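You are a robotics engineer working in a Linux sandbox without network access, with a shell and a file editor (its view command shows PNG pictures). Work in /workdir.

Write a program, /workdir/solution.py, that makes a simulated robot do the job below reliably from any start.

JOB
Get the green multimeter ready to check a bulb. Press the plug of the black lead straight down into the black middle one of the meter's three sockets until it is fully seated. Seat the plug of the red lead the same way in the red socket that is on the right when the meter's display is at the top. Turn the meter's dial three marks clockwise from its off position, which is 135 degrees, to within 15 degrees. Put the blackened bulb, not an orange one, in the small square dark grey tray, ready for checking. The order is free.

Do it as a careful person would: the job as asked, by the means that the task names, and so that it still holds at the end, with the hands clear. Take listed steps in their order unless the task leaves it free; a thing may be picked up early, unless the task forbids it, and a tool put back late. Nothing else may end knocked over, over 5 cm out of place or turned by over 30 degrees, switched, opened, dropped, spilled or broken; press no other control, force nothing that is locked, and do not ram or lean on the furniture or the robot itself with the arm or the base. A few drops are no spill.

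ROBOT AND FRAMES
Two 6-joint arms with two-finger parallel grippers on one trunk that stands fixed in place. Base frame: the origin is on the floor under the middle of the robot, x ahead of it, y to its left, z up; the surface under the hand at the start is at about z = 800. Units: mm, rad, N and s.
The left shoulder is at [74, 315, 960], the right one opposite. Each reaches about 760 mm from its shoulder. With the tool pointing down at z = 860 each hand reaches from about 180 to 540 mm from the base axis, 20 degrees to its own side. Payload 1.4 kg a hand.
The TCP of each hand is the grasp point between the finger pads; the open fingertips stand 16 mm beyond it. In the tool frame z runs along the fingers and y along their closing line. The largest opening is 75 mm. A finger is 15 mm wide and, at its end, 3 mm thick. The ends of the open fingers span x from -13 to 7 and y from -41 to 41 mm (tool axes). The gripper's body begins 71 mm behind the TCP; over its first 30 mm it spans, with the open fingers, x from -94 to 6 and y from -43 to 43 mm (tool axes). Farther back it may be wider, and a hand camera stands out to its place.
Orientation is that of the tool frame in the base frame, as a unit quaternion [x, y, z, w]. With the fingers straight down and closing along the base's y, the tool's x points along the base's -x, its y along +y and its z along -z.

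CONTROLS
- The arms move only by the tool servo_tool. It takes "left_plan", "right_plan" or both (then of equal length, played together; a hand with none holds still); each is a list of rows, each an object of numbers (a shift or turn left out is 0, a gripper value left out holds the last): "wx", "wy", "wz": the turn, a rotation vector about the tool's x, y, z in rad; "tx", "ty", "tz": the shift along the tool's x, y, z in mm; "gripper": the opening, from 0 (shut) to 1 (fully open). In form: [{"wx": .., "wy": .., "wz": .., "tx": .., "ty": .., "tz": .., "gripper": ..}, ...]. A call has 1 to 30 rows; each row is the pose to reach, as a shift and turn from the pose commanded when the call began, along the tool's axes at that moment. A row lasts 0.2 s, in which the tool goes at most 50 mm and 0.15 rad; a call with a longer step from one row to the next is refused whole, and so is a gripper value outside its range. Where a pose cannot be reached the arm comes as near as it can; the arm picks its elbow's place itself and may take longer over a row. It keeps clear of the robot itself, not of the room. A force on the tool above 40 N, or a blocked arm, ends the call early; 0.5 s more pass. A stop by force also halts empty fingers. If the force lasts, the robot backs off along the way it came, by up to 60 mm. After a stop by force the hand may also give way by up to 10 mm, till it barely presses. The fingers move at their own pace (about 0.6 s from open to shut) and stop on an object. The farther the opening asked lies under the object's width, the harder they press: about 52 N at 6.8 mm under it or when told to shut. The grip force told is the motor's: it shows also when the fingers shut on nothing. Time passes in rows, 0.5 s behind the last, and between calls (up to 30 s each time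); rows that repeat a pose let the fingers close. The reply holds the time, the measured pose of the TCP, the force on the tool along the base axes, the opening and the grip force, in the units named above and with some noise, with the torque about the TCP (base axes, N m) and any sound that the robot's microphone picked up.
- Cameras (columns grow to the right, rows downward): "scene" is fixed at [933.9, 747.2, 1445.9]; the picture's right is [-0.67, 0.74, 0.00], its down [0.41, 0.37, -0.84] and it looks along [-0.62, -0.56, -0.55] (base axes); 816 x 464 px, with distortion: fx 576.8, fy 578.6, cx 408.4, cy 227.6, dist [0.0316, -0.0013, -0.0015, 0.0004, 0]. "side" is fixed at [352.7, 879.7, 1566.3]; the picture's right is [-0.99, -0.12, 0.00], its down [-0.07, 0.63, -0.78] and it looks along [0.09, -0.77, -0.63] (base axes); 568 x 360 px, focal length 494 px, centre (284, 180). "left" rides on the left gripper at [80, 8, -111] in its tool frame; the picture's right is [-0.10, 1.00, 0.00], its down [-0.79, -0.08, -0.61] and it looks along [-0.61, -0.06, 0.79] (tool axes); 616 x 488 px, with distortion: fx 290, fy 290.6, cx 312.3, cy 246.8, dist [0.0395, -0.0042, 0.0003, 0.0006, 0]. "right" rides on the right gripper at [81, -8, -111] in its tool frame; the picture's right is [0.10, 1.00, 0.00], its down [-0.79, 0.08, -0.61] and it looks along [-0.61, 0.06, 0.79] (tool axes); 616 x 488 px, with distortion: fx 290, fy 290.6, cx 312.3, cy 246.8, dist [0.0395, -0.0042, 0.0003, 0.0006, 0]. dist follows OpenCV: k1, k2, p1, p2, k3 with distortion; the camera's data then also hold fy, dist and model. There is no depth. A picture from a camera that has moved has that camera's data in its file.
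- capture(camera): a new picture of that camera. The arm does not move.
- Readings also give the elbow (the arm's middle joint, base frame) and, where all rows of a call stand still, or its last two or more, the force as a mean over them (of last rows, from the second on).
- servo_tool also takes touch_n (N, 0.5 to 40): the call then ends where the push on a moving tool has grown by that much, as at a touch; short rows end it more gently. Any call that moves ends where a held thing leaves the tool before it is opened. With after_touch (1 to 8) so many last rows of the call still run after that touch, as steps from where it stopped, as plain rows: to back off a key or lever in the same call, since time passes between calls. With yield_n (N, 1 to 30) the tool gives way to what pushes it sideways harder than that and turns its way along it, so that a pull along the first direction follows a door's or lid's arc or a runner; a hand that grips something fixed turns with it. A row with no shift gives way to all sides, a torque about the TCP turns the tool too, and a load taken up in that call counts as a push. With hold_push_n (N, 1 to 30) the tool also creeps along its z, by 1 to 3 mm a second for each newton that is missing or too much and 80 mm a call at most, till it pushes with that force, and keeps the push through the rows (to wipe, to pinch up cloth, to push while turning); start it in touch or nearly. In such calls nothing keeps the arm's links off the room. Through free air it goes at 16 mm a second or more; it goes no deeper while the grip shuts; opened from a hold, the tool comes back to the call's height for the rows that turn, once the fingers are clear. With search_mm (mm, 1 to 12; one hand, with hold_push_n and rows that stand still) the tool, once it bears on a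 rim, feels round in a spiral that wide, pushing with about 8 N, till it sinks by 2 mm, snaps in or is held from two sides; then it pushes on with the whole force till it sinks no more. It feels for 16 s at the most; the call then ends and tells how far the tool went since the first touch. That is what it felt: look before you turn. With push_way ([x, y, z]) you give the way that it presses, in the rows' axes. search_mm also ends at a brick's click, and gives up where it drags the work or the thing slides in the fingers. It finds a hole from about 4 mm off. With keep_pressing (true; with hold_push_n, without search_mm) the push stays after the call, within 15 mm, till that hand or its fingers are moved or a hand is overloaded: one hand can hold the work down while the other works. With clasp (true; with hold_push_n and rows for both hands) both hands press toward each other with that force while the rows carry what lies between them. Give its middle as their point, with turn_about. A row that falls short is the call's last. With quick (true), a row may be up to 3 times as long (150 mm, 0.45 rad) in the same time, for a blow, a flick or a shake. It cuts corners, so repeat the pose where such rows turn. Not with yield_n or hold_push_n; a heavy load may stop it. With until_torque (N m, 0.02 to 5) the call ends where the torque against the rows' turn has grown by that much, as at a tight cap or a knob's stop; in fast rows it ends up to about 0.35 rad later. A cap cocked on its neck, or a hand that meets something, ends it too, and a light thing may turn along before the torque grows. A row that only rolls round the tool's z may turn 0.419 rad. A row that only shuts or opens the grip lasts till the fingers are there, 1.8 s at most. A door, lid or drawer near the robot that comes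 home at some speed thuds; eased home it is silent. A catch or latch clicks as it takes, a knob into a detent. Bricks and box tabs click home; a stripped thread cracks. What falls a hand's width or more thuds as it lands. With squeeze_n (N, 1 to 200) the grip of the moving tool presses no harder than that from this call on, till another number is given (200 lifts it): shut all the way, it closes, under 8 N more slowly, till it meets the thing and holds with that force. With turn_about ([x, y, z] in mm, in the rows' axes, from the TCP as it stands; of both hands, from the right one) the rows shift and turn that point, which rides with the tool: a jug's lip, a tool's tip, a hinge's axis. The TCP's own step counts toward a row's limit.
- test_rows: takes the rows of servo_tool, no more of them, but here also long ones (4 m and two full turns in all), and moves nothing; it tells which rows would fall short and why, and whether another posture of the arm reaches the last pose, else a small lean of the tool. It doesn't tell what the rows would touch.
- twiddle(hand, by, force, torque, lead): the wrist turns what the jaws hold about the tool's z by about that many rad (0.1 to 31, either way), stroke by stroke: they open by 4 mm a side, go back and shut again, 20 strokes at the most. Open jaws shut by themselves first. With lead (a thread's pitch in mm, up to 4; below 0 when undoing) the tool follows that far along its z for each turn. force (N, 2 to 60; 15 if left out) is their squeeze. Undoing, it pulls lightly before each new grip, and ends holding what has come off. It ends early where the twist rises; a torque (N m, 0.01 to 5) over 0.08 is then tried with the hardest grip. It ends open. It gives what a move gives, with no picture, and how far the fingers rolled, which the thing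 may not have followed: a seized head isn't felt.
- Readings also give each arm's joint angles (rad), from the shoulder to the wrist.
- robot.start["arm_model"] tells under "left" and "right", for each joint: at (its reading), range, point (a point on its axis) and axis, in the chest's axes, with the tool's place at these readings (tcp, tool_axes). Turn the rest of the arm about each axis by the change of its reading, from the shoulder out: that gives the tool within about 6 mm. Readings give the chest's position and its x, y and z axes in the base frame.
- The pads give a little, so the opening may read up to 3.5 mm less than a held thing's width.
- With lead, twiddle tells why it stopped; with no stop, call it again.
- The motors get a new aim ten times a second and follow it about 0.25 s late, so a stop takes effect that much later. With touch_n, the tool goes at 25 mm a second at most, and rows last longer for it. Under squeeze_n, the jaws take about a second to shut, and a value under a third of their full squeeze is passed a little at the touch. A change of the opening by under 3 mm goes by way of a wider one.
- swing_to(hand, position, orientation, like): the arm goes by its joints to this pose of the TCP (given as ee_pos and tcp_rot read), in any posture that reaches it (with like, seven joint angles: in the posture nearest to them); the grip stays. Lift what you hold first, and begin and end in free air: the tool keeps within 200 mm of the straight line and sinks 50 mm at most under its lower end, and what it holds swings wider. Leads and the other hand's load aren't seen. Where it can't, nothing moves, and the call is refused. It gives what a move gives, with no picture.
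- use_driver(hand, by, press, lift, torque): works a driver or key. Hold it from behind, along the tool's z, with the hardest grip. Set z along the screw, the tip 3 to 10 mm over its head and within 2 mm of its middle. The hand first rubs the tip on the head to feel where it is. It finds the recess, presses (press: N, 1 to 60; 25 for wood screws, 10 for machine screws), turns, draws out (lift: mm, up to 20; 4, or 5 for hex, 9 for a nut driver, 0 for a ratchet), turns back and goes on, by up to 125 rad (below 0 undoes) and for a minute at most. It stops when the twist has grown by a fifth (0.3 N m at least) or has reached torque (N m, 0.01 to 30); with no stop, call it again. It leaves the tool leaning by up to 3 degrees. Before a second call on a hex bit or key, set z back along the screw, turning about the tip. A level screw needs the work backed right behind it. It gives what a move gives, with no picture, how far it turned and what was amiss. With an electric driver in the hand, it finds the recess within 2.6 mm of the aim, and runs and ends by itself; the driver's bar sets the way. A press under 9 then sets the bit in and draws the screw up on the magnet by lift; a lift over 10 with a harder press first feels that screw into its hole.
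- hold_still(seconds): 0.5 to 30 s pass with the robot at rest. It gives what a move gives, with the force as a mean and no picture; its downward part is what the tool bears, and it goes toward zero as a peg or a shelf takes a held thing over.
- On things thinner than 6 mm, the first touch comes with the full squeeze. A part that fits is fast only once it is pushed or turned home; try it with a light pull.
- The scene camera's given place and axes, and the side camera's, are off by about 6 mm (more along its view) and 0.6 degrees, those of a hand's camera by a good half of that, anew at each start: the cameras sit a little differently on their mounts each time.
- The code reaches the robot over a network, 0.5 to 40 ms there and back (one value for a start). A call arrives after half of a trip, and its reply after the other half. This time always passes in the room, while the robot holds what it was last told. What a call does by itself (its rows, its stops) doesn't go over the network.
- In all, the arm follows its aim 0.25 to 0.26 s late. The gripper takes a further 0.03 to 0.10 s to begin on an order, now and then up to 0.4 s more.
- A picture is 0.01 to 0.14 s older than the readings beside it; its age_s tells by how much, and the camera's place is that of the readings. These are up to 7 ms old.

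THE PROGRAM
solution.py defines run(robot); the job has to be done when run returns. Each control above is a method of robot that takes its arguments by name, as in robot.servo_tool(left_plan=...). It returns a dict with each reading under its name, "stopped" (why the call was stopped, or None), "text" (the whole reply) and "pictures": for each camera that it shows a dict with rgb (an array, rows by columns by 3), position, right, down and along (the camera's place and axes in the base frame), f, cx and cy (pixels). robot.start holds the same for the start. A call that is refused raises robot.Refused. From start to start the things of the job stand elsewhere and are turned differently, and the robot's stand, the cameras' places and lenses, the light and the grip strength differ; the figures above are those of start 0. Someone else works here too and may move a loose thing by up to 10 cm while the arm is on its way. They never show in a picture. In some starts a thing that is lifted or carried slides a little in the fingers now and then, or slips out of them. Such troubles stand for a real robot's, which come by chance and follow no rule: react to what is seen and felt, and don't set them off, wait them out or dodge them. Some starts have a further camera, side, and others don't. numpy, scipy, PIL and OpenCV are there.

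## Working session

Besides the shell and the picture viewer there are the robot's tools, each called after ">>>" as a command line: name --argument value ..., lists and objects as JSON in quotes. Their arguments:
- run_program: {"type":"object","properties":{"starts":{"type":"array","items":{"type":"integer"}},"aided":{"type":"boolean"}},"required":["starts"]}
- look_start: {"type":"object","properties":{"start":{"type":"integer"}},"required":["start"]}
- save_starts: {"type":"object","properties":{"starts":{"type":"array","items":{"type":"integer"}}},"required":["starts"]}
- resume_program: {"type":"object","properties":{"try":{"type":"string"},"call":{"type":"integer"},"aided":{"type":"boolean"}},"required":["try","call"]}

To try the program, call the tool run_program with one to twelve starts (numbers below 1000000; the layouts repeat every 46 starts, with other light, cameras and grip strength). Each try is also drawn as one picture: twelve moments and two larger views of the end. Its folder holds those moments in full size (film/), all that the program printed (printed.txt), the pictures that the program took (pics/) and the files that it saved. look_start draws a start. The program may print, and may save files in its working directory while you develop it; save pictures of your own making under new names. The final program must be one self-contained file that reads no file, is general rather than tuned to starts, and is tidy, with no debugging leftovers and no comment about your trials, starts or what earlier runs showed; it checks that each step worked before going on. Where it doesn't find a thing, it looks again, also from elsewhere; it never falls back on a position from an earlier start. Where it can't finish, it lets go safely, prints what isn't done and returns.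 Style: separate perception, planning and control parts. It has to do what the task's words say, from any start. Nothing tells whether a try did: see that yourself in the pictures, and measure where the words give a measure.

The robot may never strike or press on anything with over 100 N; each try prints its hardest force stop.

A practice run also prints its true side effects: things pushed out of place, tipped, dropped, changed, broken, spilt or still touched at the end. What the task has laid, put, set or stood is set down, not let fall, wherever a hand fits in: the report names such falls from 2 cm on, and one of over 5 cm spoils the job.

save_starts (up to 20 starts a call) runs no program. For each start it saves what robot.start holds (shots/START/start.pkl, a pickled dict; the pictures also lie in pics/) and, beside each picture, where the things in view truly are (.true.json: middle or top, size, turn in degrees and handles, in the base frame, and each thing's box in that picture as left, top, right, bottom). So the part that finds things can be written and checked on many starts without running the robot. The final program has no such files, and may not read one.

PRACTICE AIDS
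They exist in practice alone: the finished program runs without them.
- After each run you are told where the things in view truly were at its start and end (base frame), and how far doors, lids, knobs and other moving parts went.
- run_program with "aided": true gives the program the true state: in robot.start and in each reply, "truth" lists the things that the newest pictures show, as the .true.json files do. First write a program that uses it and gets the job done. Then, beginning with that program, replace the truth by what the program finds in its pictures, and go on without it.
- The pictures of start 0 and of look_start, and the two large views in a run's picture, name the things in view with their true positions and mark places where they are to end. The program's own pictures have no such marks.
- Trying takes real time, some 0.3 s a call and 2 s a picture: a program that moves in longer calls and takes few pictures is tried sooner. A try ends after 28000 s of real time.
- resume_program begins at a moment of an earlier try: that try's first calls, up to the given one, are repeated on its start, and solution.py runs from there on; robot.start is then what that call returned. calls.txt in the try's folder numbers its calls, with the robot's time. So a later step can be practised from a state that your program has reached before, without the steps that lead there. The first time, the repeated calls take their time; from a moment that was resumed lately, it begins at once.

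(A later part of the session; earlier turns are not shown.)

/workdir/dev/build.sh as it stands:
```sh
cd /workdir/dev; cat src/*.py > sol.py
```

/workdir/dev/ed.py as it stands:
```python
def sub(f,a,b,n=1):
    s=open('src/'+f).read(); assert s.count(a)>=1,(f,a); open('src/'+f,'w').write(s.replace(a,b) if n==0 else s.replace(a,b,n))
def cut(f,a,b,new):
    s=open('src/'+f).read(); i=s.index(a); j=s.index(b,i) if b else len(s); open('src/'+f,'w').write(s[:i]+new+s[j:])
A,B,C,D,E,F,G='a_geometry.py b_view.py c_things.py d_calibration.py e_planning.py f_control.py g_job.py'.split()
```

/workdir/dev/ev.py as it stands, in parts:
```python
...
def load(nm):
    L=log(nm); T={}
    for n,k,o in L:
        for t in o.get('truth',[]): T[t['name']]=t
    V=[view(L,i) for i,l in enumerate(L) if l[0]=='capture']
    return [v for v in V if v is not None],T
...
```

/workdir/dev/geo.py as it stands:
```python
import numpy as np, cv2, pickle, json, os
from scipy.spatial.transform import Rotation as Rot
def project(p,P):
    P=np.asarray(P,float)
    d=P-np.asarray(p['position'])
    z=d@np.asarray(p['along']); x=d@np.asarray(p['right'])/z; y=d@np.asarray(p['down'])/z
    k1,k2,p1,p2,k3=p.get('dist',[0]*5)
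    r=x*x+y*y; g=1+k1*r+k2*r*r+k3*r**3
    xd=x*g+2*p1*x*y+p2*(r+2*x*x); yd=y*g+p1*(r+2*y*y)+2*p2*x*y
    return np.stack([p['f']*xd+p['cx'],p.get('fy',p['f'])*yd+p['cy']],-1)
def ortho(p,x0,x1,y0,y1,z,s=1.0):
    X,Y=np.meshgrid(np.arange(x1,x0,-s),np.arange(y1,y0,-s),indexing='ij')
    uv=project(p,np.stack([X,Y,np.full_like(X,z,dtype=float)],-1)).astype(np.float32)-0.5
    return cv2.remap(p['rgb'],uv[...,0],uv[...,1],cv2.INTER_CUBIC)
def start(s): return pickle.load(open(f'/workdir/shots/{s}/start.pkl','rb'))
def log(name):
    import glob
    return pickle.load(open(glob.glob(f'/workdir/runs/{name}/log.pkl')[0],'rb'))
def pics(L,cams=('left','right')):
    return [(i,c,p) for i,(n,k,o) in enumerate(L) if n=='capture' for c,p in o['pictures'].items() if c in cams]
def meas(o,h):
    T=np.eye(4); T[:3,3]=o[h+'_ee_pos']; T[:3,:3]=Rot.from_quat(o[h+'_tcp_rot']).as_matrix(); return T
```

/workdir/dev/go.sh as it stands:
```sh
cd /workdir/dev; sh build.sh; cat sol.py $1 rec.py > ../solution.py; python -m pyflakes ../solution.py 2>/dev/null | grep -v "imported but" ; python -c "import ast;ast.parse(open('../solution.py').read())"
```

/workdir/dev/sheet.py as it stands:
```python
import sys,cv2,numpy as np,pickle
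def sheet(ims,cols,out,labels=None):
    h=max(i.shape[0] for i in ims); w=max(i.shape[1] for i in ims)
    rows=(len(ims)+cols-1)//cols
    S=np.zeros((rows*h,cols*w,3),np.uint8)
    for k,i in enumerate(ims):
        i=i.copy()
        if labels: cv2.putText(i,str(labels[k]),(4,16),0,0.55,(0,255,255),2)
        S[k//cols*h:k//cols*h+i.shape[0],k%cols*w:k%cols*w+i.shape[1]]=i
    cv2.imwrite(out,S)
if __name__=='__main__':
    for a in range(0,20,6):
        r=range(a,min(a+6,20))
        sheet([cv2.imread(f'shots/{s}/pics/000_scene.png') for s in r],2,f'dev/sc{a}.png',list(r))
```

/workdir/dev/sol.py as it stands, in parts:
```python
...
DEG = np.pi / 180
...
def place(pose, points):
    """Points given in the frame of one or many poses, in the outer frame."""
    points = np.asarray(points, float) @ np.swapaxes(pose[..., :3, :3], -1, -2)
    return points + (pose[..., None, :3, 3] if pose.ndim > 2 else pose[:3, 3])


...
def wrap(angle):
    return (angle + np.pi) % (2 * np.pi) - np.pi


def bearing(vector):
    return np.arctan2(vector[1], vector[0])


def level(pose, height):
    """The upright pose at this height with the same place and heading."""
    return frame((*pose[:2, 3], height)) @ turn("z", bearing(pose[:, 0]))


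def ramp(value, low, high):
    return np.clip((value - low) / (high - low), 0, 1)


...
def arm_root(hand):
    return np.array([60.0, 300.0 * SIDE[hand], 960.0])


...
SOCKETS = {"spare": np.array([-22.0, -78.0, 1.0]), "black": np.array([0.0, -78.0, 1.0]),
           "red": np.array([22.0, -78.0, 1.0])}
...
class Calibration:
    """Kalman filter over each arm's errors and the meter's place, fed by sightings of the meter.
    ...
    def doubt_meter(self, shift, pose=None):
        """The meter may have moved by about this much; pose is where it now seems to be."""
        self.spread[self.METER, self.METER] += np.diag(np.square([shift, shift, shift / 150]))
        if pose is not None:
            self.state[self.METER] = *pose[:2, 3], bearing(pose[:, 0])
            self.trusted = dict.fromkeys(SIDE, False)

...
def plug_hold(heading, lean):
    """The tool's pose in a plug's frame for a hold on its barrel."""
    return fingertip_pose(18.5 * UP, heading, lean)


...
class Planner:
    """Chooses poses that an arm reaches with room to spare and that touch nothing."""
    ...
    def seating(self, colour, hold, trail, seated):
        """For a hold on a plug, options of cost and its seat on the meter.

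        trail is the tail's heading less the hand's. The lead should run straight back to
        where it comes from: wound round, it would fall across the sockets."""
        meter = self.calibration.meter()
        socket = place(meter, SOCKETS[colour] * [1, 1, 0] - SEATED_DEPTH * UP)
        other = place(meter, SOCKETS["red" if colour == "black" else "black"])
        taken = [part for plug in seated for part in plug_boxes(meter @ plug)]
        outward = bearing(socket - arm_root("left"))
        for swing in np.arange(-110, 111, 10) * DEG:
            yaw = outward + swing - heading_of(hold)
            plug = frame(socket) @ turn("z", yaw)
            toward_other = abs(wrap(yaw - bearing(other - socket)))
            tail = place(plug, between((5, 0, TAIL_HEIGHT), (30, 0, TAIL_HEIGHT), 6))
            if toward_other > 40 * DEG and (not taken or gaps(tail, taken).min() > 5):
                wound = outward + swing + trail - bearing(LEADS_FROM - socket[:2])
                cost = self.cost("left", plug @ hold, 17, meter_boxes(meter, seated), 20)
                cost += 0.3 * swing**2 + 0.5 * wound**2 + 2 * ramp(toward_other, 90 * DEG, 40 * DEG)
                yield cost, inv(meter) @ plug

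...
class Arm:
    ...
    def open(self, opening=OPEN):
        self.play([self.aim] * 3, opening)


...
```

```bash
cd /workdir/dev; cat src/b_view.py
```

```text
# ======================================================================================
# Perception
# ======================================================================================

WOOD = np.array([150.0, 120.0, 92.0])  # pictures are balanced so that the bench has this colour


class View:
    """One picture with its lens, the camera's pose and maps of the colours in it."""

    def __init__(self, picture, pose=None):
        self.rgb = np.asarray(picture["rgb"])
        self.focal = np.array([picture["f"], picture.get("fy", picture["f"])], float)
        self.centre = np.array([picture["cx"], picture["cy"]], float) - 0.5
        self.distortion = np.asarray(picture.get("dist", np.zeros(5)), float)
        if pose is None:
            axes = np.c_[picture["right"], picture["down"], picture["along"]]
            pose = frame(picture["position"], Rotation.from_matrix(axes).as_matrix())
        self.pose = pose
        self.clear = np.ones(self.rgb.shape[:2], np.float32)  # 0 where the robot is in the way
        self._blurred = {}

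    @property
    def eye(self):
        return self.pose[:3, 3]

    def depth(self, points):
        return (points - self.eye) @ self.pose[:3, 2]

    def pixels(self, points):
        local = (points - self.eye) @ self.pose[:3, :3]
        x, y = (local[..., i] / np.maximum(local[..., 2], 1.0) for i in (0, 1))
        k1, k2, p1, p2, k3 = self.distortion
        r2 = np.minimum(x * x + y * y, 4.0)
        gain = 1 + r2 * (k1 + r2 * (k2 + r2 * k3)) + np.clip(2 * (p1 * y + p2 * x), -0.1, 0.1)
        return np.stack([x * gain + p2 * r2, y * gain + p1 * r2], -1) * self.focal + self.centre

    def rays(self, pixels):
        seen = ideal = (np.asarray(pixels, float) - self.centre) / self.focal
        for _ in range(4):
            r2 = (ideal**2).sum(-1, keepdims=True)
            ideal = seen / (1 + r2 * (self.distortion[0] + r2 * self.distortion[1]))
        return np.concatenate([ideal, np.ones_like(r2)], -1) @ self.pose[:3, :3].T

    def on_level(self, pixels, height):
        """Where the rays of these pixels meet a level plane."""
        rays = self.rays(pixels)
        return self.eye + rays * (height - self.eye[2]) / np.minimum(rays[..., 2:], -1e-3)

    def hide(self, points, margin=2):
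        """Mark the convex outline of these points as covered by the robot."""
        points = points[self.depth(points) > 20]
        if len(points) >= 3:
            hull = cv2.convexHull(np.rint(self.pixels(points)).astype(np.int32))
            cv2.fillConvexPoly(self.clear, hull, 0)
            cv2.polylines(self.clear, [hull], True, 0, 2 * margin)

    @cached_property
    def balanced(self):
        """The picture, smoothed a little, with the bench's wood as the colour reference."""
        image = cv2.GaussianBlur(self.rgb.astype(np.float32), (0, 0), 0.7)
        grid = np.mgrid[:image.shape[1]:5, :image.shape[0]:5].reshape(2, -1).T
        grid = grid[in_work_area(self.on_level(grid, BENCH_Z), 100)]
        r, g, b = image[grid[:, 1], grid[:, 0]].T
        woody = (r > 1.12 * b) & (g > b) & (r > g) & (r < 1.7 * g) & (r > 60)
        wood = np.median(np.c_[r, g, b][woody], 0) if woody.sum() > 30 else WOOD
        return image * (WOOD / wood).astype(np.float32)

    @cached_property
    def shade(self):
        """Images whose value falls across an edge, going out of a region of that colour."""
        r, g, b = cv2.split(self.balanced)
        light = (r + g + b) / 3
        return {"red": (r - 1.25 * g) / 16, "green": (g - (r + b) / 2) / 7, "blue": b / 12,
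                "light": light / 6, "black": -light / 6}

    @cached_property
    def colour(self):
        """How surely each pixel has a colour, from 0 to 1."""
        r, g, b = cv2.split(self.balanced)
        green = ramp((g - r) / (g + r + 10), 0.08, 0.2)
        grey = ramp((b + 10) / (r + 10), 0.74, 0.88) * (1 - green)
        dull = grey * ramp(g, 150, 125)
        sombre = ramp((r - g) / (r + g + 20), 0.3, 0.2) * (1 - green)
        return {
            "red": ramp((r - g) / (r + g + 20), 0.19, 0.31) * ramp((b + 5) / (g + 5), 0.65, 0.8),
            "black": ramp(r - 0.7 * b, 54, 32) * ramp(g, 125, 90) * sombre,
            "drab": np.maximum(ramp(r - 0.8 * b, 52, 40) * sombre, grey),
            "blue": ramp((b - r) / (b + r + 20), 0.06, 0.11) * ramp(b, 70, 110) * (1 - green),
            "orange": ramp((r - b) / (r + b + 20), 0.33, 0.42) * ramp((b + 5) / (g + 5), 0.75, 0.65),
            "dull": dull, "ground": (1 - dull) * (1 - green), "green": green, "grey": grey}

    def blurred(self, colour, blur):
        """A colour's map without the robot in it, blurred by so many pixels."""
        if (colour, blur) not in self._blurred:
            self._blurred[colour, blur] = cv2.GaussianBlur(
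                self.colour[colour] * self.clear, (0, 0), blur)
        return self._blurred[colour, blur]


def in_work_area(points, margin=0.0):
    spot = points[..., :2]
    return ((spot > WORK_AREA[0] - margin) & (spot < WORK_AREA[1] + margin)).all(-1)


def sample(image, pixels):
    """Values of an image at pixel positions, 0 outside it."""
    flat = np.asarray(pixels, np.float32).reshape(len(pixels), -1, 2)
    values = cv2.remap(image, flat[..., 0], flat[..., 1], cv2.INTER_LINEAR)
    return values.reshape(pixels.shape[:-1] + image.shape[2:])


def maximise(score, trials, rounds=6, count=250):
    """Cross-entropy search, begun with these trials; score takes trials and the round."""
    random = np.random.default_rng(0)
    for stage in range(rounds):
        values = score(trials, stage)
        best = trials[np.argsort(-values)[:count // 10]]
        fresh = random.multivariate_normal(best[:8].mean(0), 1.2 * np.cov(best.T), count)
        trials = np.vstack([best[:3], fresh])
    return best[0], values.max()


# --- Fitting a shape's edges -----------------------------------------------------------

Outline = namedtuple("Outline", "points along outward shade")
Fit = namedtuple("Fit", "pose spread matched share")  # spread: covariance in the thing's frame


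def outline_of(pieces):
    """One outline from pieces of (points, directions along, directions outward, shade)."""
    return Outline(*(np.concatenate([np.broadcast_to(p[i], p[0].shape) for p in pieces])
                     for i in range(3)), np.array([p[3] for p in pieces for _ in p[0]]))


def find_edges(view, pose, outline, reach):
    """Look across an outline for the picture's edges, up to reach pixels away.

    Gives the edges' pixels and normals, where one was found and where one could be seen."""
    start = view.pixels(place(pose, outline.points))
    along, outward = (view.pixels(place(pose, outline.points + 0.2 * way)) - start
                      for way in (outline.along, outline.outward))
    normal = unit(along[:, ::-1] * [1, -1])
    normal *= np.sign((normal * outward).sum(1, keepdims=True))
    steps = np.arange(-reach - 1.5, reach + 1.6, 0.5)
    probes = start[:, None] + steps[:, None] * normal[:, None]
    profile = np.zeros(probes.shape[:2])
    for name in set(outline.shade):
        profile[outline.shade == name] = sample(view.shade[name], probes[outline.shade == name])
    clear = sample(view.clear, probes) > 0.99
    clear = clear[:, :-4] & clear[:, 4:]
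    fall, steps = (profile[:, :-4] - profile[:, 4:]) * clear, steps[2:-2]
    peaks = (fall[:, 1:-1] >= fall[:, :-2]) & (fall[:, 1:-1] >= fall[:, 2:])
    at = (fall[:, 1:-1] * peaks * np.exp(-0.5 * (steps[1:-1] / reach)**2)).argmax(1)
    rows = np.arange(len(at))
    before, peak, after = (fall[rows, at + i] for i in range(3))
    offset = steps[at + 1] + 0.25 * (before - after) / np.minimum(before - 2 * peak + after, -1e-6)
    found = (peak > 1) & peaks[rows, at]
    return start + (offset * found)[:, None] * normal, normal, found, clear[:, len(steps) // 2]


def doubt(shift, tilt):
    """The covariance of a pose that may be off by so much along and about its own axes."""
    return np.diag(np.r_[np.broadcast_to(shift, 3), np.broadcast_to(tilt, 3)]**2.0)


def fit_edges(view, pose, outline_from, spread, reaches, expected=None):
    """Move a shape until its outline lies on the edges in the view.

    outline_from gives the outline for an eye in the shape's frame; spread is the covariance
    of the expected pose."""
    expected, stiffness = pose if expected is None else expected, inv(spread)
    nudge = np.array([0.01] * 3 + [1e-4] * 3)
    nudges = screw(np.vstack([np.zeros(6), np.diag(nudge)]))
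    for reach in reaches:
        outline = outline_from(place(inv(pose), view.eye))
        edges, normals, found, visible = find_edges(view, pose, outline, reach)
        for _ in range(4):
            misses = ((view.pixels(place(pose @ nudges, outline.points)) - edges) * normals).sum(-1)
            slopes = (misses[1:] - misses[0]) / nudge[:, None]
            weights = found / (max(0.5, reach / 4)**2 + misses[0]**2)
            spread = inv((slopes * weights) @ slopes.T + stiffness)
            pull = (slopes * weights) @ misses[0] + stiffness @ unscrew(inv(expected) @ pose)
            pose = pose @ screw(-spread @ pull)
    matched = int((found & visible & (np.abs(misses[0]) < 0.9)).sum())
    return Fit(pose, spread, matched, matched / max(visible.sum(), 1))


# --- The fingers -----------------------------------------------------------------------

# A finger's outline as its own camera sees it, with y counted outward from the pad.
FINGER_INNER = np.array([[6.8, 0, 14.4], [-5.1, 0, 15.5], [-17.8, 0, 1.4], [-40.4, 0, -33.2]])
FINGER_OUTER = np.array([[6, 1.8, 16.6], [6, 7.3, -12.8], [6, 12.4, -25.1], [6, 18.8, -40.2]])


def finger_outline(opening):
    pieces = []
    for side, (line, way) in product((-1, 1), ((FINGER_INNER, -1), (FINGER_OUTER, 1))):
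        line = (line + [0, opening / 2, 0]) * [1, side, 1]
        for start, end in zip(line, line[1:]):
            pieces.append((between(start, end, 10), unit(end - start), [0, side * way, 0], "black"))
    return outline_of(pieces)


def fit_mount(hand, picture):
    """The pose in which a hand's camera really sits, from where its open fingers show."""
    view, outline = View(picture, camera_mount(hand)), finger_outline(OPEN)
    inside, outside = (outline.points + way * outline.outward for way in (-1.2, 1.2))

    def contrast(shifts, _):
        dark, light = (sample(view.shade["light"], view.pixels(points + shifts[:, None]))
                       for points in (inside, outside))
        return np.clip(light - dark, -1, 4).mean(1)

    shift, _ = maximise(contrast, np.mgrid[-9:10:1.5, -9:10:1.5, -9:10:1.5].reshape(3, -1).T)
    fit = fit_edges(view, frame(shift), lambda eye: outline, doubt(4, 0.003), (3, 2, 2), np.eye(4))
    return inv(fit.pose) @ camera_mount(hand), fit.share
```

```bash
cd /workdir/dev; sh go.sh none.py; cat ev.py | head -40; python -c "
import pickle;m=pickle.load(open('meters.pkl','rb'));print(type(m),len(m));print(list(m.items())[:2] if isinstance(m,dict) else m[:2])"; grep -n -E "plug grasp|no direct|pushed|STEP|righting" ../runs/016_start98/out.txt | cut -c1-200; cat ../shots/6/pics/000_scene.true.json | python -c "
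import json,sys
d=json.load(sys.stdin)
for t in (d if isinstance(d,list) else d['things']): print(t['name'],t['centre'],t['yaw'],t.get('tilt'))"
```

```text
from sol import *
from geo import *
from sheet import sheet
import glob,time
np.set_printoptions(suppress=True,precision=2,linewidth=200)
def view(L,i):
    o=L[i][2]; c,p=list(o['pictures'].items())[0]; d=o.get('dbg')
    if not d: return None
    v=View(p,d['pose']); v.clear=np.unpackbits(d['clear'])[:v.clear.size].reshape(v.clear.shape).astype(np.float32); v.cam=c; v.i=i; v.d=d; return v
def load(nm):
    L=log(nm); T={}
    for n,k,o in L:
        for t in o.get('truth',[]): T[t['name']]=t
    V=[view(L,i) for i,l in enumerate(L) if l[0]=='capture']
    return [v for v in V if v is not None],T
def vis(v,c,r=0):
    c=np.array(c,float); P=c+np.vstack([[0,0,0],r*ring(6)]); return (sample(v.clear,v.pixels(P))>.5).all() and v.depth(c)>0
def crop(v,c,mm=70,n=160,pts=None):
    k=max(12,int(mm*v.focal[0]/max(v.depth(np.array(c)),50))); u=v.pixels(np.array(c,float))
    im=cv2.resize(cv2.getRectSubPix(v.rgb,(k,k),tuple(u)),(n,n),interpolation=cv2.INTER_CUBIC)[...,::-1].copy()
    if pts is not None:
        for p in v.pixels(pts): cv2.circle(im,tuple(np.rint((p-u)*n/k+n/2-.5).astype(int)),1 if n>200 else 0,(0,255,0),-1)
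    return im
def plugpts(v,P,col='red'):
    H=P@frame(PLUG_HEAD); return place(H,plug_outline(col,True,place(inv(H),v.eye)).points)
def barrel(t): a=t['yaw']*DEG-np.pi/2; return np.array(t['centre'])*[1,1,0]+[0,0,825]
<class 'dict'> 35
[(0, (array([[ 7.47150034e-01, -6.64350790e-01, -2.01209955e-02,
         4.51264017e+02],
       [ 6.64645500e-01,  7.46961841e-01,  1.71571387e-02,
         1.13808872e+02],
       [ 3.63125717e-03, -2.61922859e-02,  9.99650328e-01,
         8.34185028e+02],
       [ 0.00000000e+00,  0.00000000e+00,  0.00000000e+00,
         1.00000000e+00]]), array([[ 9.80830774e-01, -1.94841283e-01,  2.80488654e-03,
         3.90842459e+02],
       [ 1.94640053e-01,  9.80300770e-01,  3.35507058e-02,
        -1.72797462e+02],
       [-9.28669498e-03, -3.23616214e-02,  9.99433081e-01,
         8.09777207e+02],
       [ 0.00000000e+00,  0.00000000e+00,  0.00000000e+00,
         1.00000000e+00]]))), (1, (array([[-2.86329690e-01,  9.58119697e-01, -4.68564899e-03,
         4.28638352e+02],
       [-9.58077365e-01, -2.86362010e-01, -9.19578711e-03,
        -8.78594072e+01],
       [-1.01524566e-02,  1.85618737e-03,  9.99946740e-01,
         8.37496110e+02],
       [ 0.00000000e+00,  0.00000000e+00,  0.00000000e+00,
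         1.00000000e+00]]), array([[ 4.91138221e-01, -8.71076466e-01,  3.00647876e-03,
         4.00475250e+02],
       [ 8.71081637e-01,  4.91135971e-01, -1.49656662e-03,
        -2.79255143e+02],
       [-1.72965902e-04,  3.35390951e-03,  9.99994361e-01,
         8.09998617e+02],
       [ 0.00000000e+00,  0.00000000e+00,  0.00000000e+00,
         1.00000000e+00]])))]
17:13 plug grasp lean 37 skew 40 trail 0 tail -149 cost 6.28
40:34 STEP red
46:40 plug grasp lean 37 skew 0 trail -180 tail -169 cost 15.56
82:88 pushed 12 True 12.65 91.57
85:90 pushed 15 True 12.71 0.0
91:99 no direct hold
92:99 righting [586. 329. 800. -15.   2.  29.] [586. 336. 800.   0.   0.  28.] [ 0.1  0.6  1.7  0.1 -0.1 -0.5] [-0.   0.6  1.7  0.1 -0.3 -0.4]
113:123 no direct hold
114:123 righting [581. 338. 799.  -6.   0.  27.] [580. 341. 800.   0.   0.  27.] [ 0.   0.6  1.8  0.  -0.2 -0.4] [-0.   0.6  1.8  0.  -0.3 -0.4]
135:146 no direct hold
136:146 righting [577. 345. 800. -14.   3.  23.] [576. 352. 800.   0.   0.  23.] [ 0.1  0.6  1.8  0.1  0.  -0.4] [ 0.   0.6  1.8  0.  -0.2 -0.3]
156:167 no direct hold
157:167 righting [575. 354. 799. -15.   3.  21.] [575. 360. 800.   0.   0.  20.] [ 0.2  0.6  1.8  0.1  0.1 -0.4] [ 0.1  0.6  1.8 -0.  -0.2 -0.3]
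175:187 STEP black
180:193 no direct hold
181:193 righting [573. 360. 800. -15.   3.  21.] [573. 367. 800.   0.   0.  21.] [ 0.2  0.6  1.8  0.1  0.1 -0.4] [ 0.1  0.6  1.8 -0.  -0.2 -0.2]
201:214 no direct hold
202:214 righting [572. 367. 799. -14.   3.  20.] [572. 373. 800.   0.   0.  20.] [ 0.2  0.6  1.8  0.   0.1 -0.3] [ 0.1  0.6  1.8 -0.  -0.1 -0.2]
224:235 no direct hold
225:235 righting [570. 373. 799. -15.   3.  20.] [571. 379. 800.   0.   0.  19.] [ 0.2  0.6  1.8  0.1  0.1 -0.3] [ 0.1  0.6  1.8 -0.  -0.1 -0.2]
244:256 no direct hold
245:256 righting [570. 376. 798.  -2.  -1.  20.] [570. 377. 800.   0.   0.  20.] [ 0.1  0.6  1.9 -0.1 -0.1 -0.2] [ 0.1  0.6  1.8 -0.  -0.1 -0.2]
263:275 STEP black
268:281 no direct hold
269:281 righting [568. 376. 800. -14.   3.  20.] [569. 383. 800.   0.   0.  20.] [ 0.2  0.6  1.8  0.1  0.1 -0.3] [ 0.1  0.6  1.9 -0.  -0.1 -0.2]
289:302 no direct hold
290:302 righting [569. 382. 800. -15.   3.  18.] [570. 388. 800.   0.   0.  18.] [ 0.2  0.6  1.8  0.1  0.2 -0.3] [ 0.1  0.6  1.8 -0.  -0.1 -0.2]
311:323 no direct hold
312:323 righting [566. 388. 800. -15.   4.  17.] [567. 395. 800.   0.   0.  17.] [ 0.2  0.6  1.8  0.1  0.2 -0.2] [ 0.2  0.6  1.9 -0.1 -0.1 -0.1]
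332:344 no direct hold
333:344 righting [564. 393. 800. -15.   4.  16.] [564. 400. 800.   0.   0.  16.] [ 0.3  0.6  1.8  0.1  0.2 -0.2] [ 0.2  0.6  1.9 -0.1 -0.  -0.1]
352:363 STEP black
357:369 no direct hold
358:369 righting [560. 399. 799. -14.   4.  15.] [561. 405. 800.   0.   0.  15.] [ 0.3  0.6  1.8  0.1  0.2 -0.2] [ 0.2  0.6  1.9 -0.1 -0.  -0.1]
378:390 no direct hold
379:390 righting [558. 406. 800. -14.   4.  13.] [559. 412. 800.   0.   0.  13.] [ 0.3  0.6  1.8  0.1  0.3 -0.2] [ 0.2  0.6  1.9 -0.1  0.  -0.1]
399:411 no direct hold
400:411 righting [555. 410. 801. -15.   5.  12.] [556. 417. 800.   0.   0.  12.] [ 0.3  0.6  1.7  0.2  0.3 -0.1] [ 0.2  0.6  1.9 -0.1  0.1 -0. ]
420:432 no direct hold
421:432 righting [553. 416. 801.   0.   0.  12.] [553. 416. 800.   0.   0.  12.] [ 0.2  0.5  1.9 -0.1  0.1 -0. ] [ 0.2  0.5  1.9 -0.1  0.1 -0. ]cat: ../shots/6/pics/000_scene.true.json: No such file or directory
Traceback (most recent call last):
  File "<string>", line 3, in <module>
    d=json.load(sys.stdin)
json.decoder.JSONDecodeError: Expecting value: line 1 column 1 (char 0)
```

```bash
cd /workdir/dev; ls ../shots/6 ../shots/6/* | head -20; cat geo.py | head -30; cat > lay.py <<'E'
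from sol import *
import json,glob,pickle
M=pickle.load(open('meters.pkl','rb'))
def things(s):
    T={}
    for f in glob.glob(f'/workdir/shots/{s}/**/*.true.json',recursive=True):
        d=json.load(open(f))
        for t in (d if isinstance(d,list) else d.get('things',[])): T[t['name']]=t
    return T
if __name__=='__main__':
  for s in M:
    m=M[s][0]; T=things(s); m=level(m,838)
    so=place(m,[SOCKETS['black'],SOCKETS['red']])-arm_root('left')
    print(s,m[:2,3].round(),round(bearing(m[:,0])/DEG),'reach',norm(so[:,:2],axis=1).round(),'rel',round(wrap(bearing(m[:,0])-bearing(so[0]))/DEG),*[(n[:3] if 'red' in n[:4] else n.split()[-2][:3] if 0 else ('red' if 'red' in n else 'blk'),t['centre'][:2],t['yaw']) for n,t in T.items() if 'plug' in n])
E
python lay.py
```

```text
../shots/6/start.pkl

../shots/6:
pics
start.pkl

../shots/6/pics:
000_left.json
000_left.png
000_right.json
000_right.png
000_scene.json
000_scene.png
000_side.json
000_side.png
import numpy as np, cv2, pickle, json, os
from scipy.spatial.transform import Rotation as Rot
def project(p,P):
    P=np.asarray(P,float)
    d=P-np.asarray(p['position'])
    z=d@np.asarray(p['along']); x=d@np.asarray(p['right'])/z; y=d@np.asarray(p['down'])/z
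    k1,k2,p1,p2,k3=p.get('dist',[0]*5)
    r=x*x+y*y; g=1+k1*r+k2*r*r+k3*r**3
    xd=x*g+2*p1*x*y+p2*(r+2*x*x); yd=y*g+p1*(r+2*y*y)+2*p2*x*y
    return np.stack([p['f']*xd+p['cx'],p.get('fy',p['f'])*yd+p['cy']],-1)
def ortho(p,x0,x1,y0,y1,z,s=1.0):
    X,Y=np.meshgrid(np.arange(x1,x0,-s),np.arange(y1,y0,-s),indexing='ij')
    uv=project(p,np.stack([X,Y,np.full_like(X,z,dtype=float)],-1)).astype(np.float32)-0.5
    return cv2.remap(p['rgb'],uv[...,0],uv[...,1],cv2.INTER_CUBIC)
def start(s): return pickle.load(open(f'/workdir/shots/{s}/start.pkl','rb'))
def log(name):
    import glob
    return pickle.load(open(glob.glob(f'/workdir/runs/{name}/log.pkl')[0],'rb'))
def pics(L,cams=('left','right')):
    return [(i,c,p) for i,(n,k,o) in enumerate(L) if n=='capture' for c,p in o['pictures'].items() if c in cams]
def meas(o,h):
    T=np.eye(4); T[:3,3]=o[h+'_ee_pos']; T[:3,:3]=Rot.from_quat(o[h+'_tcp_rot']).as_matrix(); return T
0 [451. 114.] 42 reach [506. 514.] rel 71
1 [429. -88.] -107 reach [469. 482.] rel -55
2 [428. 145.] -3 reach [432. 452.] rel 29 ('blk', [457.0, 326.0], -172.0) ('red', [528.0, 270.0], 13.0)
3 [454.  81.] -92 reach [382. 394.] rel -58 ('blk', [457.0, 222.0], -109.0) ('red', [563.0, 175.0], 123.0)
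4 [439. -27.] -114 reach [426. 434.] rel -70
5 [479.  22.] -90 reach [440. 455.] rel -51
6 [496.   2.] 7 reach [583. 598.] rel 47
7 [460.  30.] -16 reach [512. 532.] rel 26
8 [448.  59.] 17 reach [518. 531.] rel 54
9 [517.  50.] -85 reach [458. 472.] rel -51
10 [626.  44.] 89 reach [694. 687.] rel 110 ('blk', [525.0, 264.0], 75.0) ('red', [508.0, 221.0], 49.0)
11 [465.  28.] -17 reach [516. 536.] rel 25 ('blk', [463.0, 221.0], 11.0) ('red', [520.0, 175.0], -111.0)
12 [485.  28.] 71 reach [581. 577.] rel 102
13 [527.  85.] 2 reach [554. 572.] rel 34 ('blk', [614.0, 331.0], -11.0) ('red', [519.0, 245.0], -102.0)
14 [524. -22.] 86 reach [633. 623.] rel 117
15 [510.   0.] -101 reach [469. 479.] rel -64
16 [464.  64.] -88 reach [404. 418.] rel -52 ('blk', [600.0, 315.0], 104.0) ('red', [577.0, 196.0], 67.0)
17 [492.  22.] 86 reach [583. 574.] rel 115 ('blk', [613.0, 312.0], -172.0) ('red', [554.0, 148.0], -52.0)
18 [445. 115.] -4 reach [461. 480.] rel 30 ('blk', [680.0, 270.0], -136.0) ('red', [532.0, 170.0], -175.0)
19 [385. -17.] 73 reach [525. 517.] rel 113
20 [712. -64.] -103 reach [672. 679.] rel -72
21 [455.  41.] -160 reach [413. 398.] rel -134
22 [483.  67.] 93 reach [550. 541.] rel 117 ('blk', [722.0, 219.0], -38.0) ('red', [546.0, 154.0], -76.0)
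23 [513.  11.] -88 reach [476. 491.] rel -50
24 [476.   5.] -162 reach [451. 436.] rel -133
25 [478.  10.] -90 reach [447. 461.] rel -49
26 [471.  75.] 52 reach [546. 550.] rel 82 ('blk', [623.0, 308.0], -57.0) ('red', [577.0, 221.0], -176.0)
27 [467. -43.] -71 reach [497. 517.] rel -23
28 [448. -38.] 39 reach [592. 596.] rel 82
30 [549. -34.] -103 reach [521. 530.] rel -65 ('blk', [619.0, 272.0], -54.0) ('red', [515.0, 174.0], 133.0)
31 [525.   7.] -77 reach [497. 515.] rel -39
32 [562.  45.] 86 reach [636. 628.] rel 110
33 [439. -57.] -97 reach [460. 475.] rel -48
34 [539.  17.] -63 reach [519. 539.] rel -25 ('blk', [546.0, 271.0], -100.0) ('red', [557.0, 141.0], 23.0)
35 [382.  70.] -159 reach [333. 319.] rel -130
```

```bash
cd /workdir/dev; cat > feas.py <<'E'
from lay import *
import sys,time
np.set_printoptions(suppress=True,precision=1)
def best(P,col,seated,trail):
    o=[(c+3*(lean-25*DEG)**2,lean,s) for lean in np.arange(5,53,4)*DEG for c,s in P.seating(col,plug_hold(-trail,lean),trail,seated)]
    return min(o,key=lambda x:x[0],default=(np.inf,0,None))
def f(b): return 'inf' if b[0]==np.inf else f"{b[0]:.1f}/l{b[1]/DEG:.0f}/y{bearing(b[2][:,0])/DEG:.0f}"
for s in map(int,sys.argv[1:]):
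    C=Calibration(); C.doubt_meter(1,M[s][0]); P=Planner(C)
    out=[]
    for tr in (-np.pi,0,np.pi):
        r=best(P,'red',[],tr)
        out.append(f"R[{tr/DEG:.0f}] {f(r)} -> "+(' '.join(f(best(P,'black',[r[2]],t)) for t in (-np.pi,0,np.pi)) if r[0]<np.inf else ''))
    r=best(P,'black',[],0)
    out.append(f"B {f(r)} -> "+(' '.join(f(best(P,'red',[r[2]],t)) for t in (-np.pi,0,np.pi)) if r[0]<np.inf else ''))
    print(s,' | '.join(out))
E
python feas.py 6 13 7 8 0 28 26 12 32 27 34 21 35 15
```

```text
6 R[-180] 13.8/l37/y134 -> inf inf inf | R[0] 1.7/l41/y-16 -> 8.8/l45/y-177 3.8/l37/y-77 1.6/l41/y93 | R[180] 1.8/l45/y94 -> 8.8/l45/y-177 3.7/l37/y-77 1.5/l41/y93 | B 3.7/l37/y-67 -> 14.5/l33/y134 1.9/l37/y-16 1.9/l45/y94
13 R[-180] 13.6/l33/y137 -> 8.8/l49/y-144 inf 8.1/l49/y-144 | R[0] 1.3/l37/y7 -> 7.3/l41/y-154 3.7/l37/y-74 1.6/l37/y96 | R[180] 2.0/l41/y97 -> 7.3/l41/y-154 3.7/l37/y-74 1.6/l37/y96 | B 3.6/l33/y-64 -> 14.1/l29/y137 1.4/l33/y-3 2.2/l49/y87
7 R[-180] 9.2/l37/y-135 -> 12.8/l49/y144 inf 2.4/l49/y134 | R[0] 1.2/l29/y15 -> 7.4/l45/y-136 3.6/l45/y44 1.4/l33/y104 | R[180] 1.6/l33/y95 -> 7.4/l45/y-136 4.3/l29/y-76 1.4/l29/y104 | B 3.3/l33/y44 -> inf 2.1/l25/y-35 inf
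8 R[-180] 12.0/l29/y138 -> inf 5.0/l17/y-104 inf | R[0] 1.1/l29/y-12 -> 6.9/l37/y-164 2.9/l29/y-84 1.6/l29/y96 | R[180] 1.4/l33/y78 -> 6.9/l37/y-164 2.9/l29/y-84 1.6/l29/y96 | B 2.8/l29/y-84 -> 12.1/l25/y138 1.1/l29/y-12 1.5/l33/y78
0 R[-180] 9.9/l29/y132 -> inf 3.2/l17/y-91 inf | R[0] 0.9/l29/y-38 -> 6.0/l33/y179 1.9/l29/y-91 2.3/l29/y89 | R[180] 1.7/l29/y52 -> 6.0/l33/y179 1.9/l29/y-91 2.3/l29/y89 | B 1.8/l29/y-91 -> 9.9/l25/y132 0.9/l29/y-28 2.0/l29/y72
28 R[-180] 11.6/l41/y131 -> 10.8/l49/y138 4.9/l49/y-42 4.9/l49/y138 | R[0] 1.7/l41/y-49 -> 9.1/l45/y148 2.6/l37/y-92 1.9/l37/y88 | R[180] 1.6/l41/y71 -> 9.1/l45/y148 2.6/l41/y-92 1.9/l41/y88 | B 2.5/l37/y-92 -> 12.0/l37/y131 2.1/l37/y-49 1.7/l37/y81
26 R[-180] 9.8/l33/y131 -> 9.3/l45/y138 3.4/l29/y-122 5.8/l45/y138 | R[0] 1.1/l33/y-39 -> 7.0/l37/y158 1.9/l33/y-92 2.4/l33/y88 | R[180] 1.7/l37/y51 -> 7.0/l37/y158 1.9/l33/y-92 2.4/l33/y88 | B 1.8/l29/y-92 -> 9.9/l29/y131 1.2/l29/y-39 2.0/l45/y41
12 R[-180] 9.4/l41/y130 -> 9.1/l49/y138 3.0/l33/y-132 7.0/l49/y138 | R[0] 1.3/l37/y-70 -> 8.4/l49/y138 1.8/l37/y-82 3.0/l33/y88 | R[180] 1.8/l37/y40 -> 8.2/l49/y138 1.7/l37/y-92 2.9/l37/y88 | B 1.6/l37/y-92 -> 9.9/l33/y110 1.5/l33/y-90 1.8/l45/y30
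32 R[-180] 9.6/l45/y102 -> 9.4/l49/y110 2.2/l45/y-90 3.8/l45/y90 | R[0] 1.7/l45/y-88 -> 9.4/l49/y110 1.8/l45/y-90 3.5/l45/y90 | R[180] 2.2/l45/y42 -> 9.7/l49/y100 2.1/l49/y-90 3.6/l45/y80 | B 1.8/l45/y-90 -> 9.7/l45/y92 1.7/l45/y-88 2.3/l49/y42
27 R[-180] 7.6/l33/y-88 -> 7.4/l33/y-87 1.4/l33/y93 1.4/l37/y163 | R[0] 1.2/l29/y72 -> 7.5/l29/y-87 1.5/l29/y93 1.3/l29/y163 | R[180] 3.2/l33/y132 -> 10.0/l49/y-117 inf 2.8/l45/y-147 | B 1.4/l29/y93 -> 7.6/l33/y-88 1.4/l29/y82 4.5/l25/y-138
34 R[-180] 7.5/l45/y-86 -> 7.1/l33/y-85 1.4/l33/y85 1.5/l37/y165 | R[0] 1.2/l33/y64 -> 7.3/l37/y-95 1.5/l37/y85 1.4/l33/y155 | R[180] 3.7/l45/y134 -> 10.0/l49/y-115 inf 3.2/l45/y-145 | B 1.4/l33/y85 -> 7.5/l45/y-86 1.4/l37/y84 4.8/l29/y-136
21 R[-180] 4.6/l17/y51 -> 6.2/l13/y54 0.8/l29/y164 2.0/l29/y-96 | R[0] 2.1/l25/y91 -> 6.0/l5/y64 0.8/l29/y164 1.9/l29/y-106 | R[180] 2.1/l25/y-89 -> 6.0/l5/y64 0.8/l29/y164 1.9/l29/y-106 | B 0.8/l29/y164 -> 5.4/l37/y21 2.1/l25/y91 2.1/l25/y-89
35 R[-180] 4.4/l21/y37 -> 5.9/l17/y50 0.8/l25/y160 2.3/l33/y-100 | R[0] 1.9/l25/y97 -> 10.0/l21/y-50 0.8/l25/y160 2.2/l29/y-100 | R[180] 2.3/l25/y-93 -> 5.9/l5/y60 0.8/l25/y160 2.1/l29/y-100 | B 0.8/l25/y160 -> 5.0/l37/y17 2.0/l25/y87 2.4/l25/y-93
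15 R[-180] 6.0/l5/y-8 -> 8.1/l25/y-46 1.1/l33/y94 1.4/l29/y-176 | R[0] 1.1/l29/y92 -> 8.1/l25/y-46 1.0/l25/y94 1.4/l29/y-176 | R[180] 3.4/l29/y-98 -> 8.5/l25/y-76 1.1/l33/y94 1.5/l29/y-176 | B 1.0/l29/y104 -> 6.2/l9/y-8 1.2/l25/y92 3.6/l25/y-88
```

```bash
cd /workdir/dev; cat > e1.py <<'E'
from ed import *
sub(E,'''                cost += 0.3 * swing**2 + 0.5 * wound**2 + 2 * ramp(toward_other, 90 * DEG, 40 * DEG)
                yield cost, inv(meter) @ plug''','''                blocking = (2 if taken else 20) * ramp(toward_other, 90 * DEG, 40 * DEG)
                yield cost + 0.3 * swing**2 + 0.5 * wound**2 + blocking, inv(meter) @ plug''')
E
python e1.py; sh build.sh; python feas.py 6 13 7 8 0 28 26 12 32 27 34 21 35 15 31 24 | cut -c1-200
```

```text
6 R[-180] 17.3/l49/y84 -> 8.8/l45/y-177 3.7/l37/y-77 1.5/l41/y93 | R[0] 1.7/l41/y-16 -> 8.8/l45/y-177 3.8/l37/y-77 1.6/l41/y93 | R[180] 1.9/l49/y84 -> 8.8/l45/y-177 3.7/l37/y-77 1.5/l41/y93 | B 4.4/l4
13 R[-180] 17.1/l49/y87 -> 7.4/l45/y-154 3.8/l33/y-74 1.6/l37/y96 | R[0] 1.3/l37/y7 -> 7.3/l41/y-154 3.7/l37/y-74 1.6/l37/y96 | R[180] 2.0/l49/y87 -> 7.4/l45/y-154 3.8/l33/y-74 1.6/l37/y96 | B 4.3/l41
7 R[-180] 18.7/l37/y85 -> 7.5/l45/y-136 4.3/l33/y-76 1.4/l33/y104 | R[0] 1.2/l29/y15 -> 7.4/l45/y-136 3.6/l45/y44 1.4/l33/y104 | R[180] 1.7/l37/y85 -> 7.5/l45/y-136 4.3/l33/y-76 1.4/l33/y104 | B 5.0/l
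8 R[-180] 14.4/l29/y88 -> 6.9/l37/y-164 2.8/l29/y-84 1.6/l29/y96 | R[0] 1.1/l29/y-12 -> 6.9/l37/y-164 2.9/l29/y-84 1.6/l29/y96 | R[180] 1.4/l33/y78 -> 6.9/l37/y-164 2.9/l29/y-84 1.6/l29/y96 | B 3.0/l2
0 R[-180] 11.8/l29/y92 -> 6.0/l33/y179 1.8/l29/y-91 2.1/l29/y89 | R[0] 0.9/l29/y-38 -> 6.0/l33/y179 1.9/l29/y-91 2.3/l29/y89 | R[180] 1.7/l29/y52 -> 6.0/l33/y179 1.9/l29/y-91 2.3/l29/y89 | B 1.8/l29/y
28 R[-180] 13.2/l37/y91 -> 9.1/l45/y148 2.5/l37/y-92 1.9/l37/y88 | R[0] 1.7/l41/y-49 -> 9.1/l45/y148 2.6/l37/y-92 1.9/l37/y88 | R[180] 1.6/l41/y71 -> 9.1/l45/y148 2.6/l41/y-92 1.9/l41/y88 | B 2.5/l37/
26 R[-180] 11.2/l33/y91 -> 7.0/l41/y158 1.8/l29/y-92 2.3/l29/y88 | R[0] 1.1/l33/y-39 -> 7.0/l37/y158 1.9/l33/y-92 2.4/l33/y88 | R[180] 1.7/l37/y51 -> 7.0/l37/y158 1.9/l33/y-92 2.4/l33/y88 | B 1.8/l29/
12 R[-180] 10.2/l33/y90 -> 8.1/l49/y138 1.6/l37/y-92 2.8/l37/y88 | R[0] 1.3/l37/y-70 -> 8.4/l49/y138 1.8/l37/y-82 3.0/l33/y88 | R[180] 1.8/l37/y40 -> 8.2/l49/y138 1.7/l37/y-92 2.9/l37/y88 | B 1.6/l37/
32 R[-180] 10.3/l45/y92 -> 9.4/l49/y110 1.8/l45/y-90 3.5/l45/y90 | R[0] 1.7/l45/y-88 -> 9.4/l49/y110 1.8/l45/y-90 3.5/l45/y90 | R[180] 2.2/l45/y42 -> 9.7/l49/y100 2.1/l49/y-90 3.6/l45/y80 | B 1.8/l45/
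27 R[-180] 7.6/l33/y-88 -> 7.4/l33/y-87 1.4/l33/y93 1.4/l37/y163 | R[0] 1.2/l29/y72 -> 7.5/l29/y-87 1.5/l29/y93 1.3/l29/y163 | R[180] 5.3/l33/y-88 -> 7.4/l33/y-87 1.4/l33/y93 1.4/l37/y163 | B 1.4/l29/
34 R[-180] 7.5/l45/y-86 -> 7.1/l33/y-85 1.4/l33/y85 1.5/l37/y165 | R[0] 1.2/l33/y64 -> 7.3/l37/y-95 1.5/l37/y85 1.4/l33/y155 | R[180] 6.1/l45/y-86 -> 7.1/l33/y-85 1.4/l33/y85 1.5/l37/y165 | B 1.5/l33/
21 R[-180] 4.6/l17/y51 -> 6.2/l13/y54 0.8/l29/y164 2.0/l29/y-96 | R[0] 2.4/l25/y81 -> 6.1/l5/y64 0.8/l29/y164 1.9/l25/y-106 | R[180] 2.1/l25/y-89 -> 6.0/l5/y64 0.8/l29/y164 1.9/l29/y-106 | B 0.8/l29/y
35 R[-180] 4.4/l21/y37 -> 5.9/l17/y50 0.8/l25/y160 2.3/l33/y-100 | R[0] 1.9/l25/y87 -> 5.9/l5/y60 0.8/l25/y160 2.1/l29/y-100 | R[180] 2.4/l25/y-83 -> 5.9/l5/y60 0.8/l25/y160 2.1/l29/y-100 | B 0.8/l25/
15 R[-180] 6.0/l5/y-8 -> 8.1/l25/y-46 1.1/l33/y94 1.4/l29/y-176 | R[0] 1.2/l29/y82 -> 8.1/l25/y-46 1.1/l33/y94 1.4/l29/y-176 | R[180] 3.5/l29/y-88 -> 8.3/l25/y-66 1.0/l25/y94 1.4/l29/y-176 | B 1.0/l29
31 R[-180] 7.0/l33/y-73 -> 7.4/l33/y-81 1.2/l25/y89 1.4/l33/y169 | R[0] 1.1/l29/y77 -> 7.5/l37/y-81 1.2/l29/y89 1.4/l29/y169 | R[180] 5.0/l29/y-83 -> 7.4/l29/y-81 1.1/l29/y89 1.5/l33/y169 | B 1.2/l29/
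24 R[-180] 4.9/l17/y51 -> 6.6/l13/y53 0.9/l29/y163 1.9/l29/y-97 | R[0] 2.6/l29/y91 -> 6.4/l5/y63 0.9/l29/y163 1.7/l29/y-97 | R[180] 1.8/l29/y-89 -> 6.4/l5/y63 0.9/l29/y163 1.7/l29/y-97 | B 0.9/l29/y16
```

```bash
cd /workdir/dev; sh go.sh none.py
```

```text
(no output)
```

>>> run_program --starts '[98,102,22]' --aided true

```text
start 98: the program ran to its end; ended at 341 s after 193 calls; force stops 0; side effects: none; picture: runs/017_start98/film.png
truly, at the start (base frame, mm): 
truly, at the end (base frame, mm): 
truly, parts that move: green multimeter dial turns from 0 (shut) to 180 (open) degrees: 0 at the start, 0 to 135 on the way, 135 at the end; green multimeter light button slides from 0 (shut) to 2 (open) mm: -0 at the start, -0 to -0 on the way, -0 at the end; green multimeter hold button slides from 0 (shut) to 2 (open) mm: -0 at the start, -0 to -0 on the way, -0 at the end; green multimeter max button slides from 0 (shut) to 2 (open) mm: -0 at the start, -0 to -0 on the way, -0 at the end; green multimeter rel button slides from 0 (shut) to 2 (open) mm: -0 at the start, -0 to -0 on the way, -0 at the end; left bench drawer slides from 0 (shut) to 320 (open) mm: 0 at the start, 0 to 0 on the way, 0 at the end

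start 102: the program ran to its end; ended at 586 s after 352 calls; force stops 0; side effects: none; picture: runs/017_start102/film.png
truly, at the start (base frame, mm): black lead plug middle [525.0, 264.0, 816.0], turned 75.0 degrees; green multimeter middle [624.0, 43.0, 819.0], turned 89.0 degrees; red lead plug middle [508.0, 221.0, 816.0], turned 49.0 degrees; green multimeter dial middle [641.0, 43.0, 843.0], turned to 0.0 degrees (shut 0.0, open 180.0); blackened bulb middle [580.0, -101.0, 811.0], turned -90.0 degrees; small tray middle [404.0, -21.0, 810.0], turned 178.0 degrees; blue ring lug middle [641.0, -376.0, 803.0], turned -85.0 degrees; relay middle [660.0, -250.0, 820.0], turned -40.0 degrees; left bench drawer middle [505.0, 140.0, 684.0], slid to 0.0 (shut 0.0, open 320.0); green ring lug middle [675.0, -364.0, 803.0], turned -89.0 degrees; black bench probe middle [678.0, 266.0, 805.0], turned 174.0 degrees; green multimeter rel button middle [598.0, 69.0, 840.0], slid to -0.0 (shut 0.0, open 2.0); green multimeter max button middle [598.0, 52.0, 840.0], slid to -0.0 (shut 0.0, open 2.0); yellow ring lug middle [709.0, -352.0, 803.0], turned -93.0 degrees; right bench drawer middle [505.0, -540.0, 684.0], slid to 0.0 (shut 0.0, open 320.0); indicator bulb middle [707.0, 382.0, 811.0], turned -50.0 degrees
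truly, at the end (base frame, mm): black lead plug middle [700.0, 44.0, 841.0], turned 89.0 degrees; green multimeter middle [614.0, 45.0, 819.0], turned 89.0 degrees; red lead plug middle [700.0, 67.0, 841.0], turned 91.0 degrees; green multimeter dial middle [631.0, 45.0, 843.0], turned to 134.0 degrees (shut 0.0, open 180.0); blackened bulb middle [413.0, -13.0, 815.0], turned -113.0 degrees; small tray middle [404.0, -21.0, 810.0], turned 178.0 degrees; blue ring lug middle [641.0, -376.0, 803.0], turned -85.0 degrees; right bench drawer middle [505.0, -540.0, 684.0], slid to 0.0 (shut 0.0, open 320.0); green ring lug middle [675.0, -364.0, 803.0], turned -89.0 degrees; relay middle [660.0, -250.0, 820.0], turned -40.0 degrees; left bench drawer middle [505.0, 140.0, 684.0], slid to 0.0 (shut 0.0, open 320.0); yellow ring lug middle [709.0, -352.0, 803.0], turned -93.0 degrees; socket wrench middle [665.0, -584.0, 806.0], turned -81.0 degrees; black bench probe middle [679.0, 271.0, 805.0], turned 178.0 degrees
truly, parts that move: green multimeter dial turns from 0 (shut) to 180 (open) degrees: 0 at the start, 0 to 135.8 on the way, 134 at the end; left bench drawer slides from 0 (shut) to 320 (open) mm: 0 at the start, 0 to 0 on the way, 0 at the end; green multimeter rel button slides from 0 (shut) to 2 (open) mm: -0 at the start, -0 to -0 on the way, -0 at the end; green multimeter max button slides from 0 (shut) to 2 (open) mm: -0 at the start, -0 to -0 on the way, -0 at the end; right bench drawer slides from 0 (shut) to 320 (open) mm: 0 at the start, 0 to 0 on the way, 0 at the end; green multimeter light button slides from 0 (shut) to 2 (open) mm: -0 at the start, -0 to -0 on the way, -0 at the end; green multimeter hold button slides from 0 (shut) to 2 (open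) mm: -0 at the start, -0 to -0 on the way, -0 at the end; tester power switch turns from -16 (shut) to 16 (open) degrees: -16 at the start, -16 to -16 on the way, -16 at the end

start 22: the program ran to its end; ended at 1996 s after 1004 calls; force stops 0; side effects: none; picture: runs/017_start22/film.png
truly, at the start (base frame, mm): black lead plug middle [722.0, 219.0, 816.0], turned -38.0 degrees; green multimeter middle [475.0, 58.0, 819.0], turned 93.0 degrees; red lead plug middle [546.0, 154.0, 815.0], turned -76.0 degrees; green multimeter dial middle [492.0, 59.0, 843.0], turned to 0.0 degrees (shut 0.0, open 180.0); blackened bulb middle [580.0, -101.0, 811.0], turned -90.0 degrees; small tray middle [452.0, -206.0, 810.0], turned 176.0 degrees; green multimeter rel button middle [448.0, 82.0, 840.0], slid to -0.0 (shut 0.0, open 2.0); green multimeter max button middle [448.0, 65.0, 840.0], slid to -0.0 (shut 0.0, open 2.0); green multimeter light button middle [449.0, 48.0, 840.0], slid to -0.0 (shut 0.0, open 2.0); blue ring lug middle [641.0, -376.0, 803.0], turned -85.0 degrees; green multimeter hold button middle [450.0, 32.0, 840.0], slid to -0.0 (shut 0.0, open 2.0); relay middle [660.0, -250.0, 820.0], turned -40.0 degrees; left bench drawer middle [505.0, 140.0, 684.0], slid to 0.0 (shut 0.0, open 320.0); green ring lug middle [675.0, -364.0, 803.0], turned -89.0 degrees; black bench probe middle [676.0, 269.0, 805.0], turned 172.0 degrees; yellow ring lug middle [709.0, -352.0, 803.0], turned -93.0 degrees
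truly, at the end (base frame, mm): black lead plug middle [547.0, 64.0, 841.0], turned -83.0 degrees; green multimeter middle [478.0, 58.0, 819.0], turned 95.0 degrees; red lead plug middle [562.0, 87.0, 841.0], turned 91.0 degrees; green multimeter dial middle [494.0, 60.0, 843.0], turned to 134.8 degrees (shut 0.0, open 180.0); blackened bulb middle [462.0, -203.0, 815.0], turned -77.0 degrees; small tray middle [452.0, -206.0, 810.0], turned 176.0 degrees; green multimeter rel button middle [449.0, 81.0, 840.0], slid to -0.0 (shut 0.0, open 2.0); right bench drawer middle [505.0, -540.0, 684.0], slid to 0.0 (shut 0.0, open 320.0); blue ring lug middle [641.0, -376.0, 803.0], turned -85.0 degrees; green multimeter max button middle [451.0, 65.0, 840.0], slid to -0.0 (shut 0.0, open 2.0); green multimeter light button middle [452.0, 48.0, 840.0], slid to -0.0 (shut 0.0, open 2.0); green ring lug middle [675.0, -364.0, 803.0], turned -89.0 degrees; green multimeter hold button middle [453.0, 31.0, 840.0], slid to -0.0 (shut 0.0, open 2.0); relay middle [660.0, -250.0, 820.0], turned -40.0 degrees; left bench drawer middle [505.0, 140.0, 684.0], slid to 0.0 (shut 0.0, open 320.0); black bench probe middle [668.0, 282.0, 805.0], turned 168.0 degrees
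truly, parts that move: green multimeter dial turns from 0 (shut) to 180 (open) degrees: 0 at the start, 0 to 135 on the way, 134.8 at the end; green multimeter rel button slides from 0 (shut) to 2 (open) mm: -0 at the start, -0 to -0 on the way, -0 at the end; green multimeter max button slides from 0 (shut) to 2 (open) mm: -0 at the start, -0 to -0 on the way, -0 at the end; green multimeter light button slides from 0 (shut) to 2 (open) mm: -0 at the start, -0 to -0 on the way, -0 at the end; green multimeter hold button slides from 0 (shut) to 2 (open) mm: -0 at the start, -0 to -0 on the way, -0 at the end; left bench drawer slides from 0 (shut) to 320 (open) mm: 0 at the start, 0 to 0 on the way, 0 at the end; right bench drawer slides from 0 (shut) to 320 (open) mm: 0 at the start, 0 to 0 on the way, 0 at the end; tester power switch turns from -16 (shut) to 16 (open) degrees: -16 at the start, -16 to -16 on the way, -16 at the end
```

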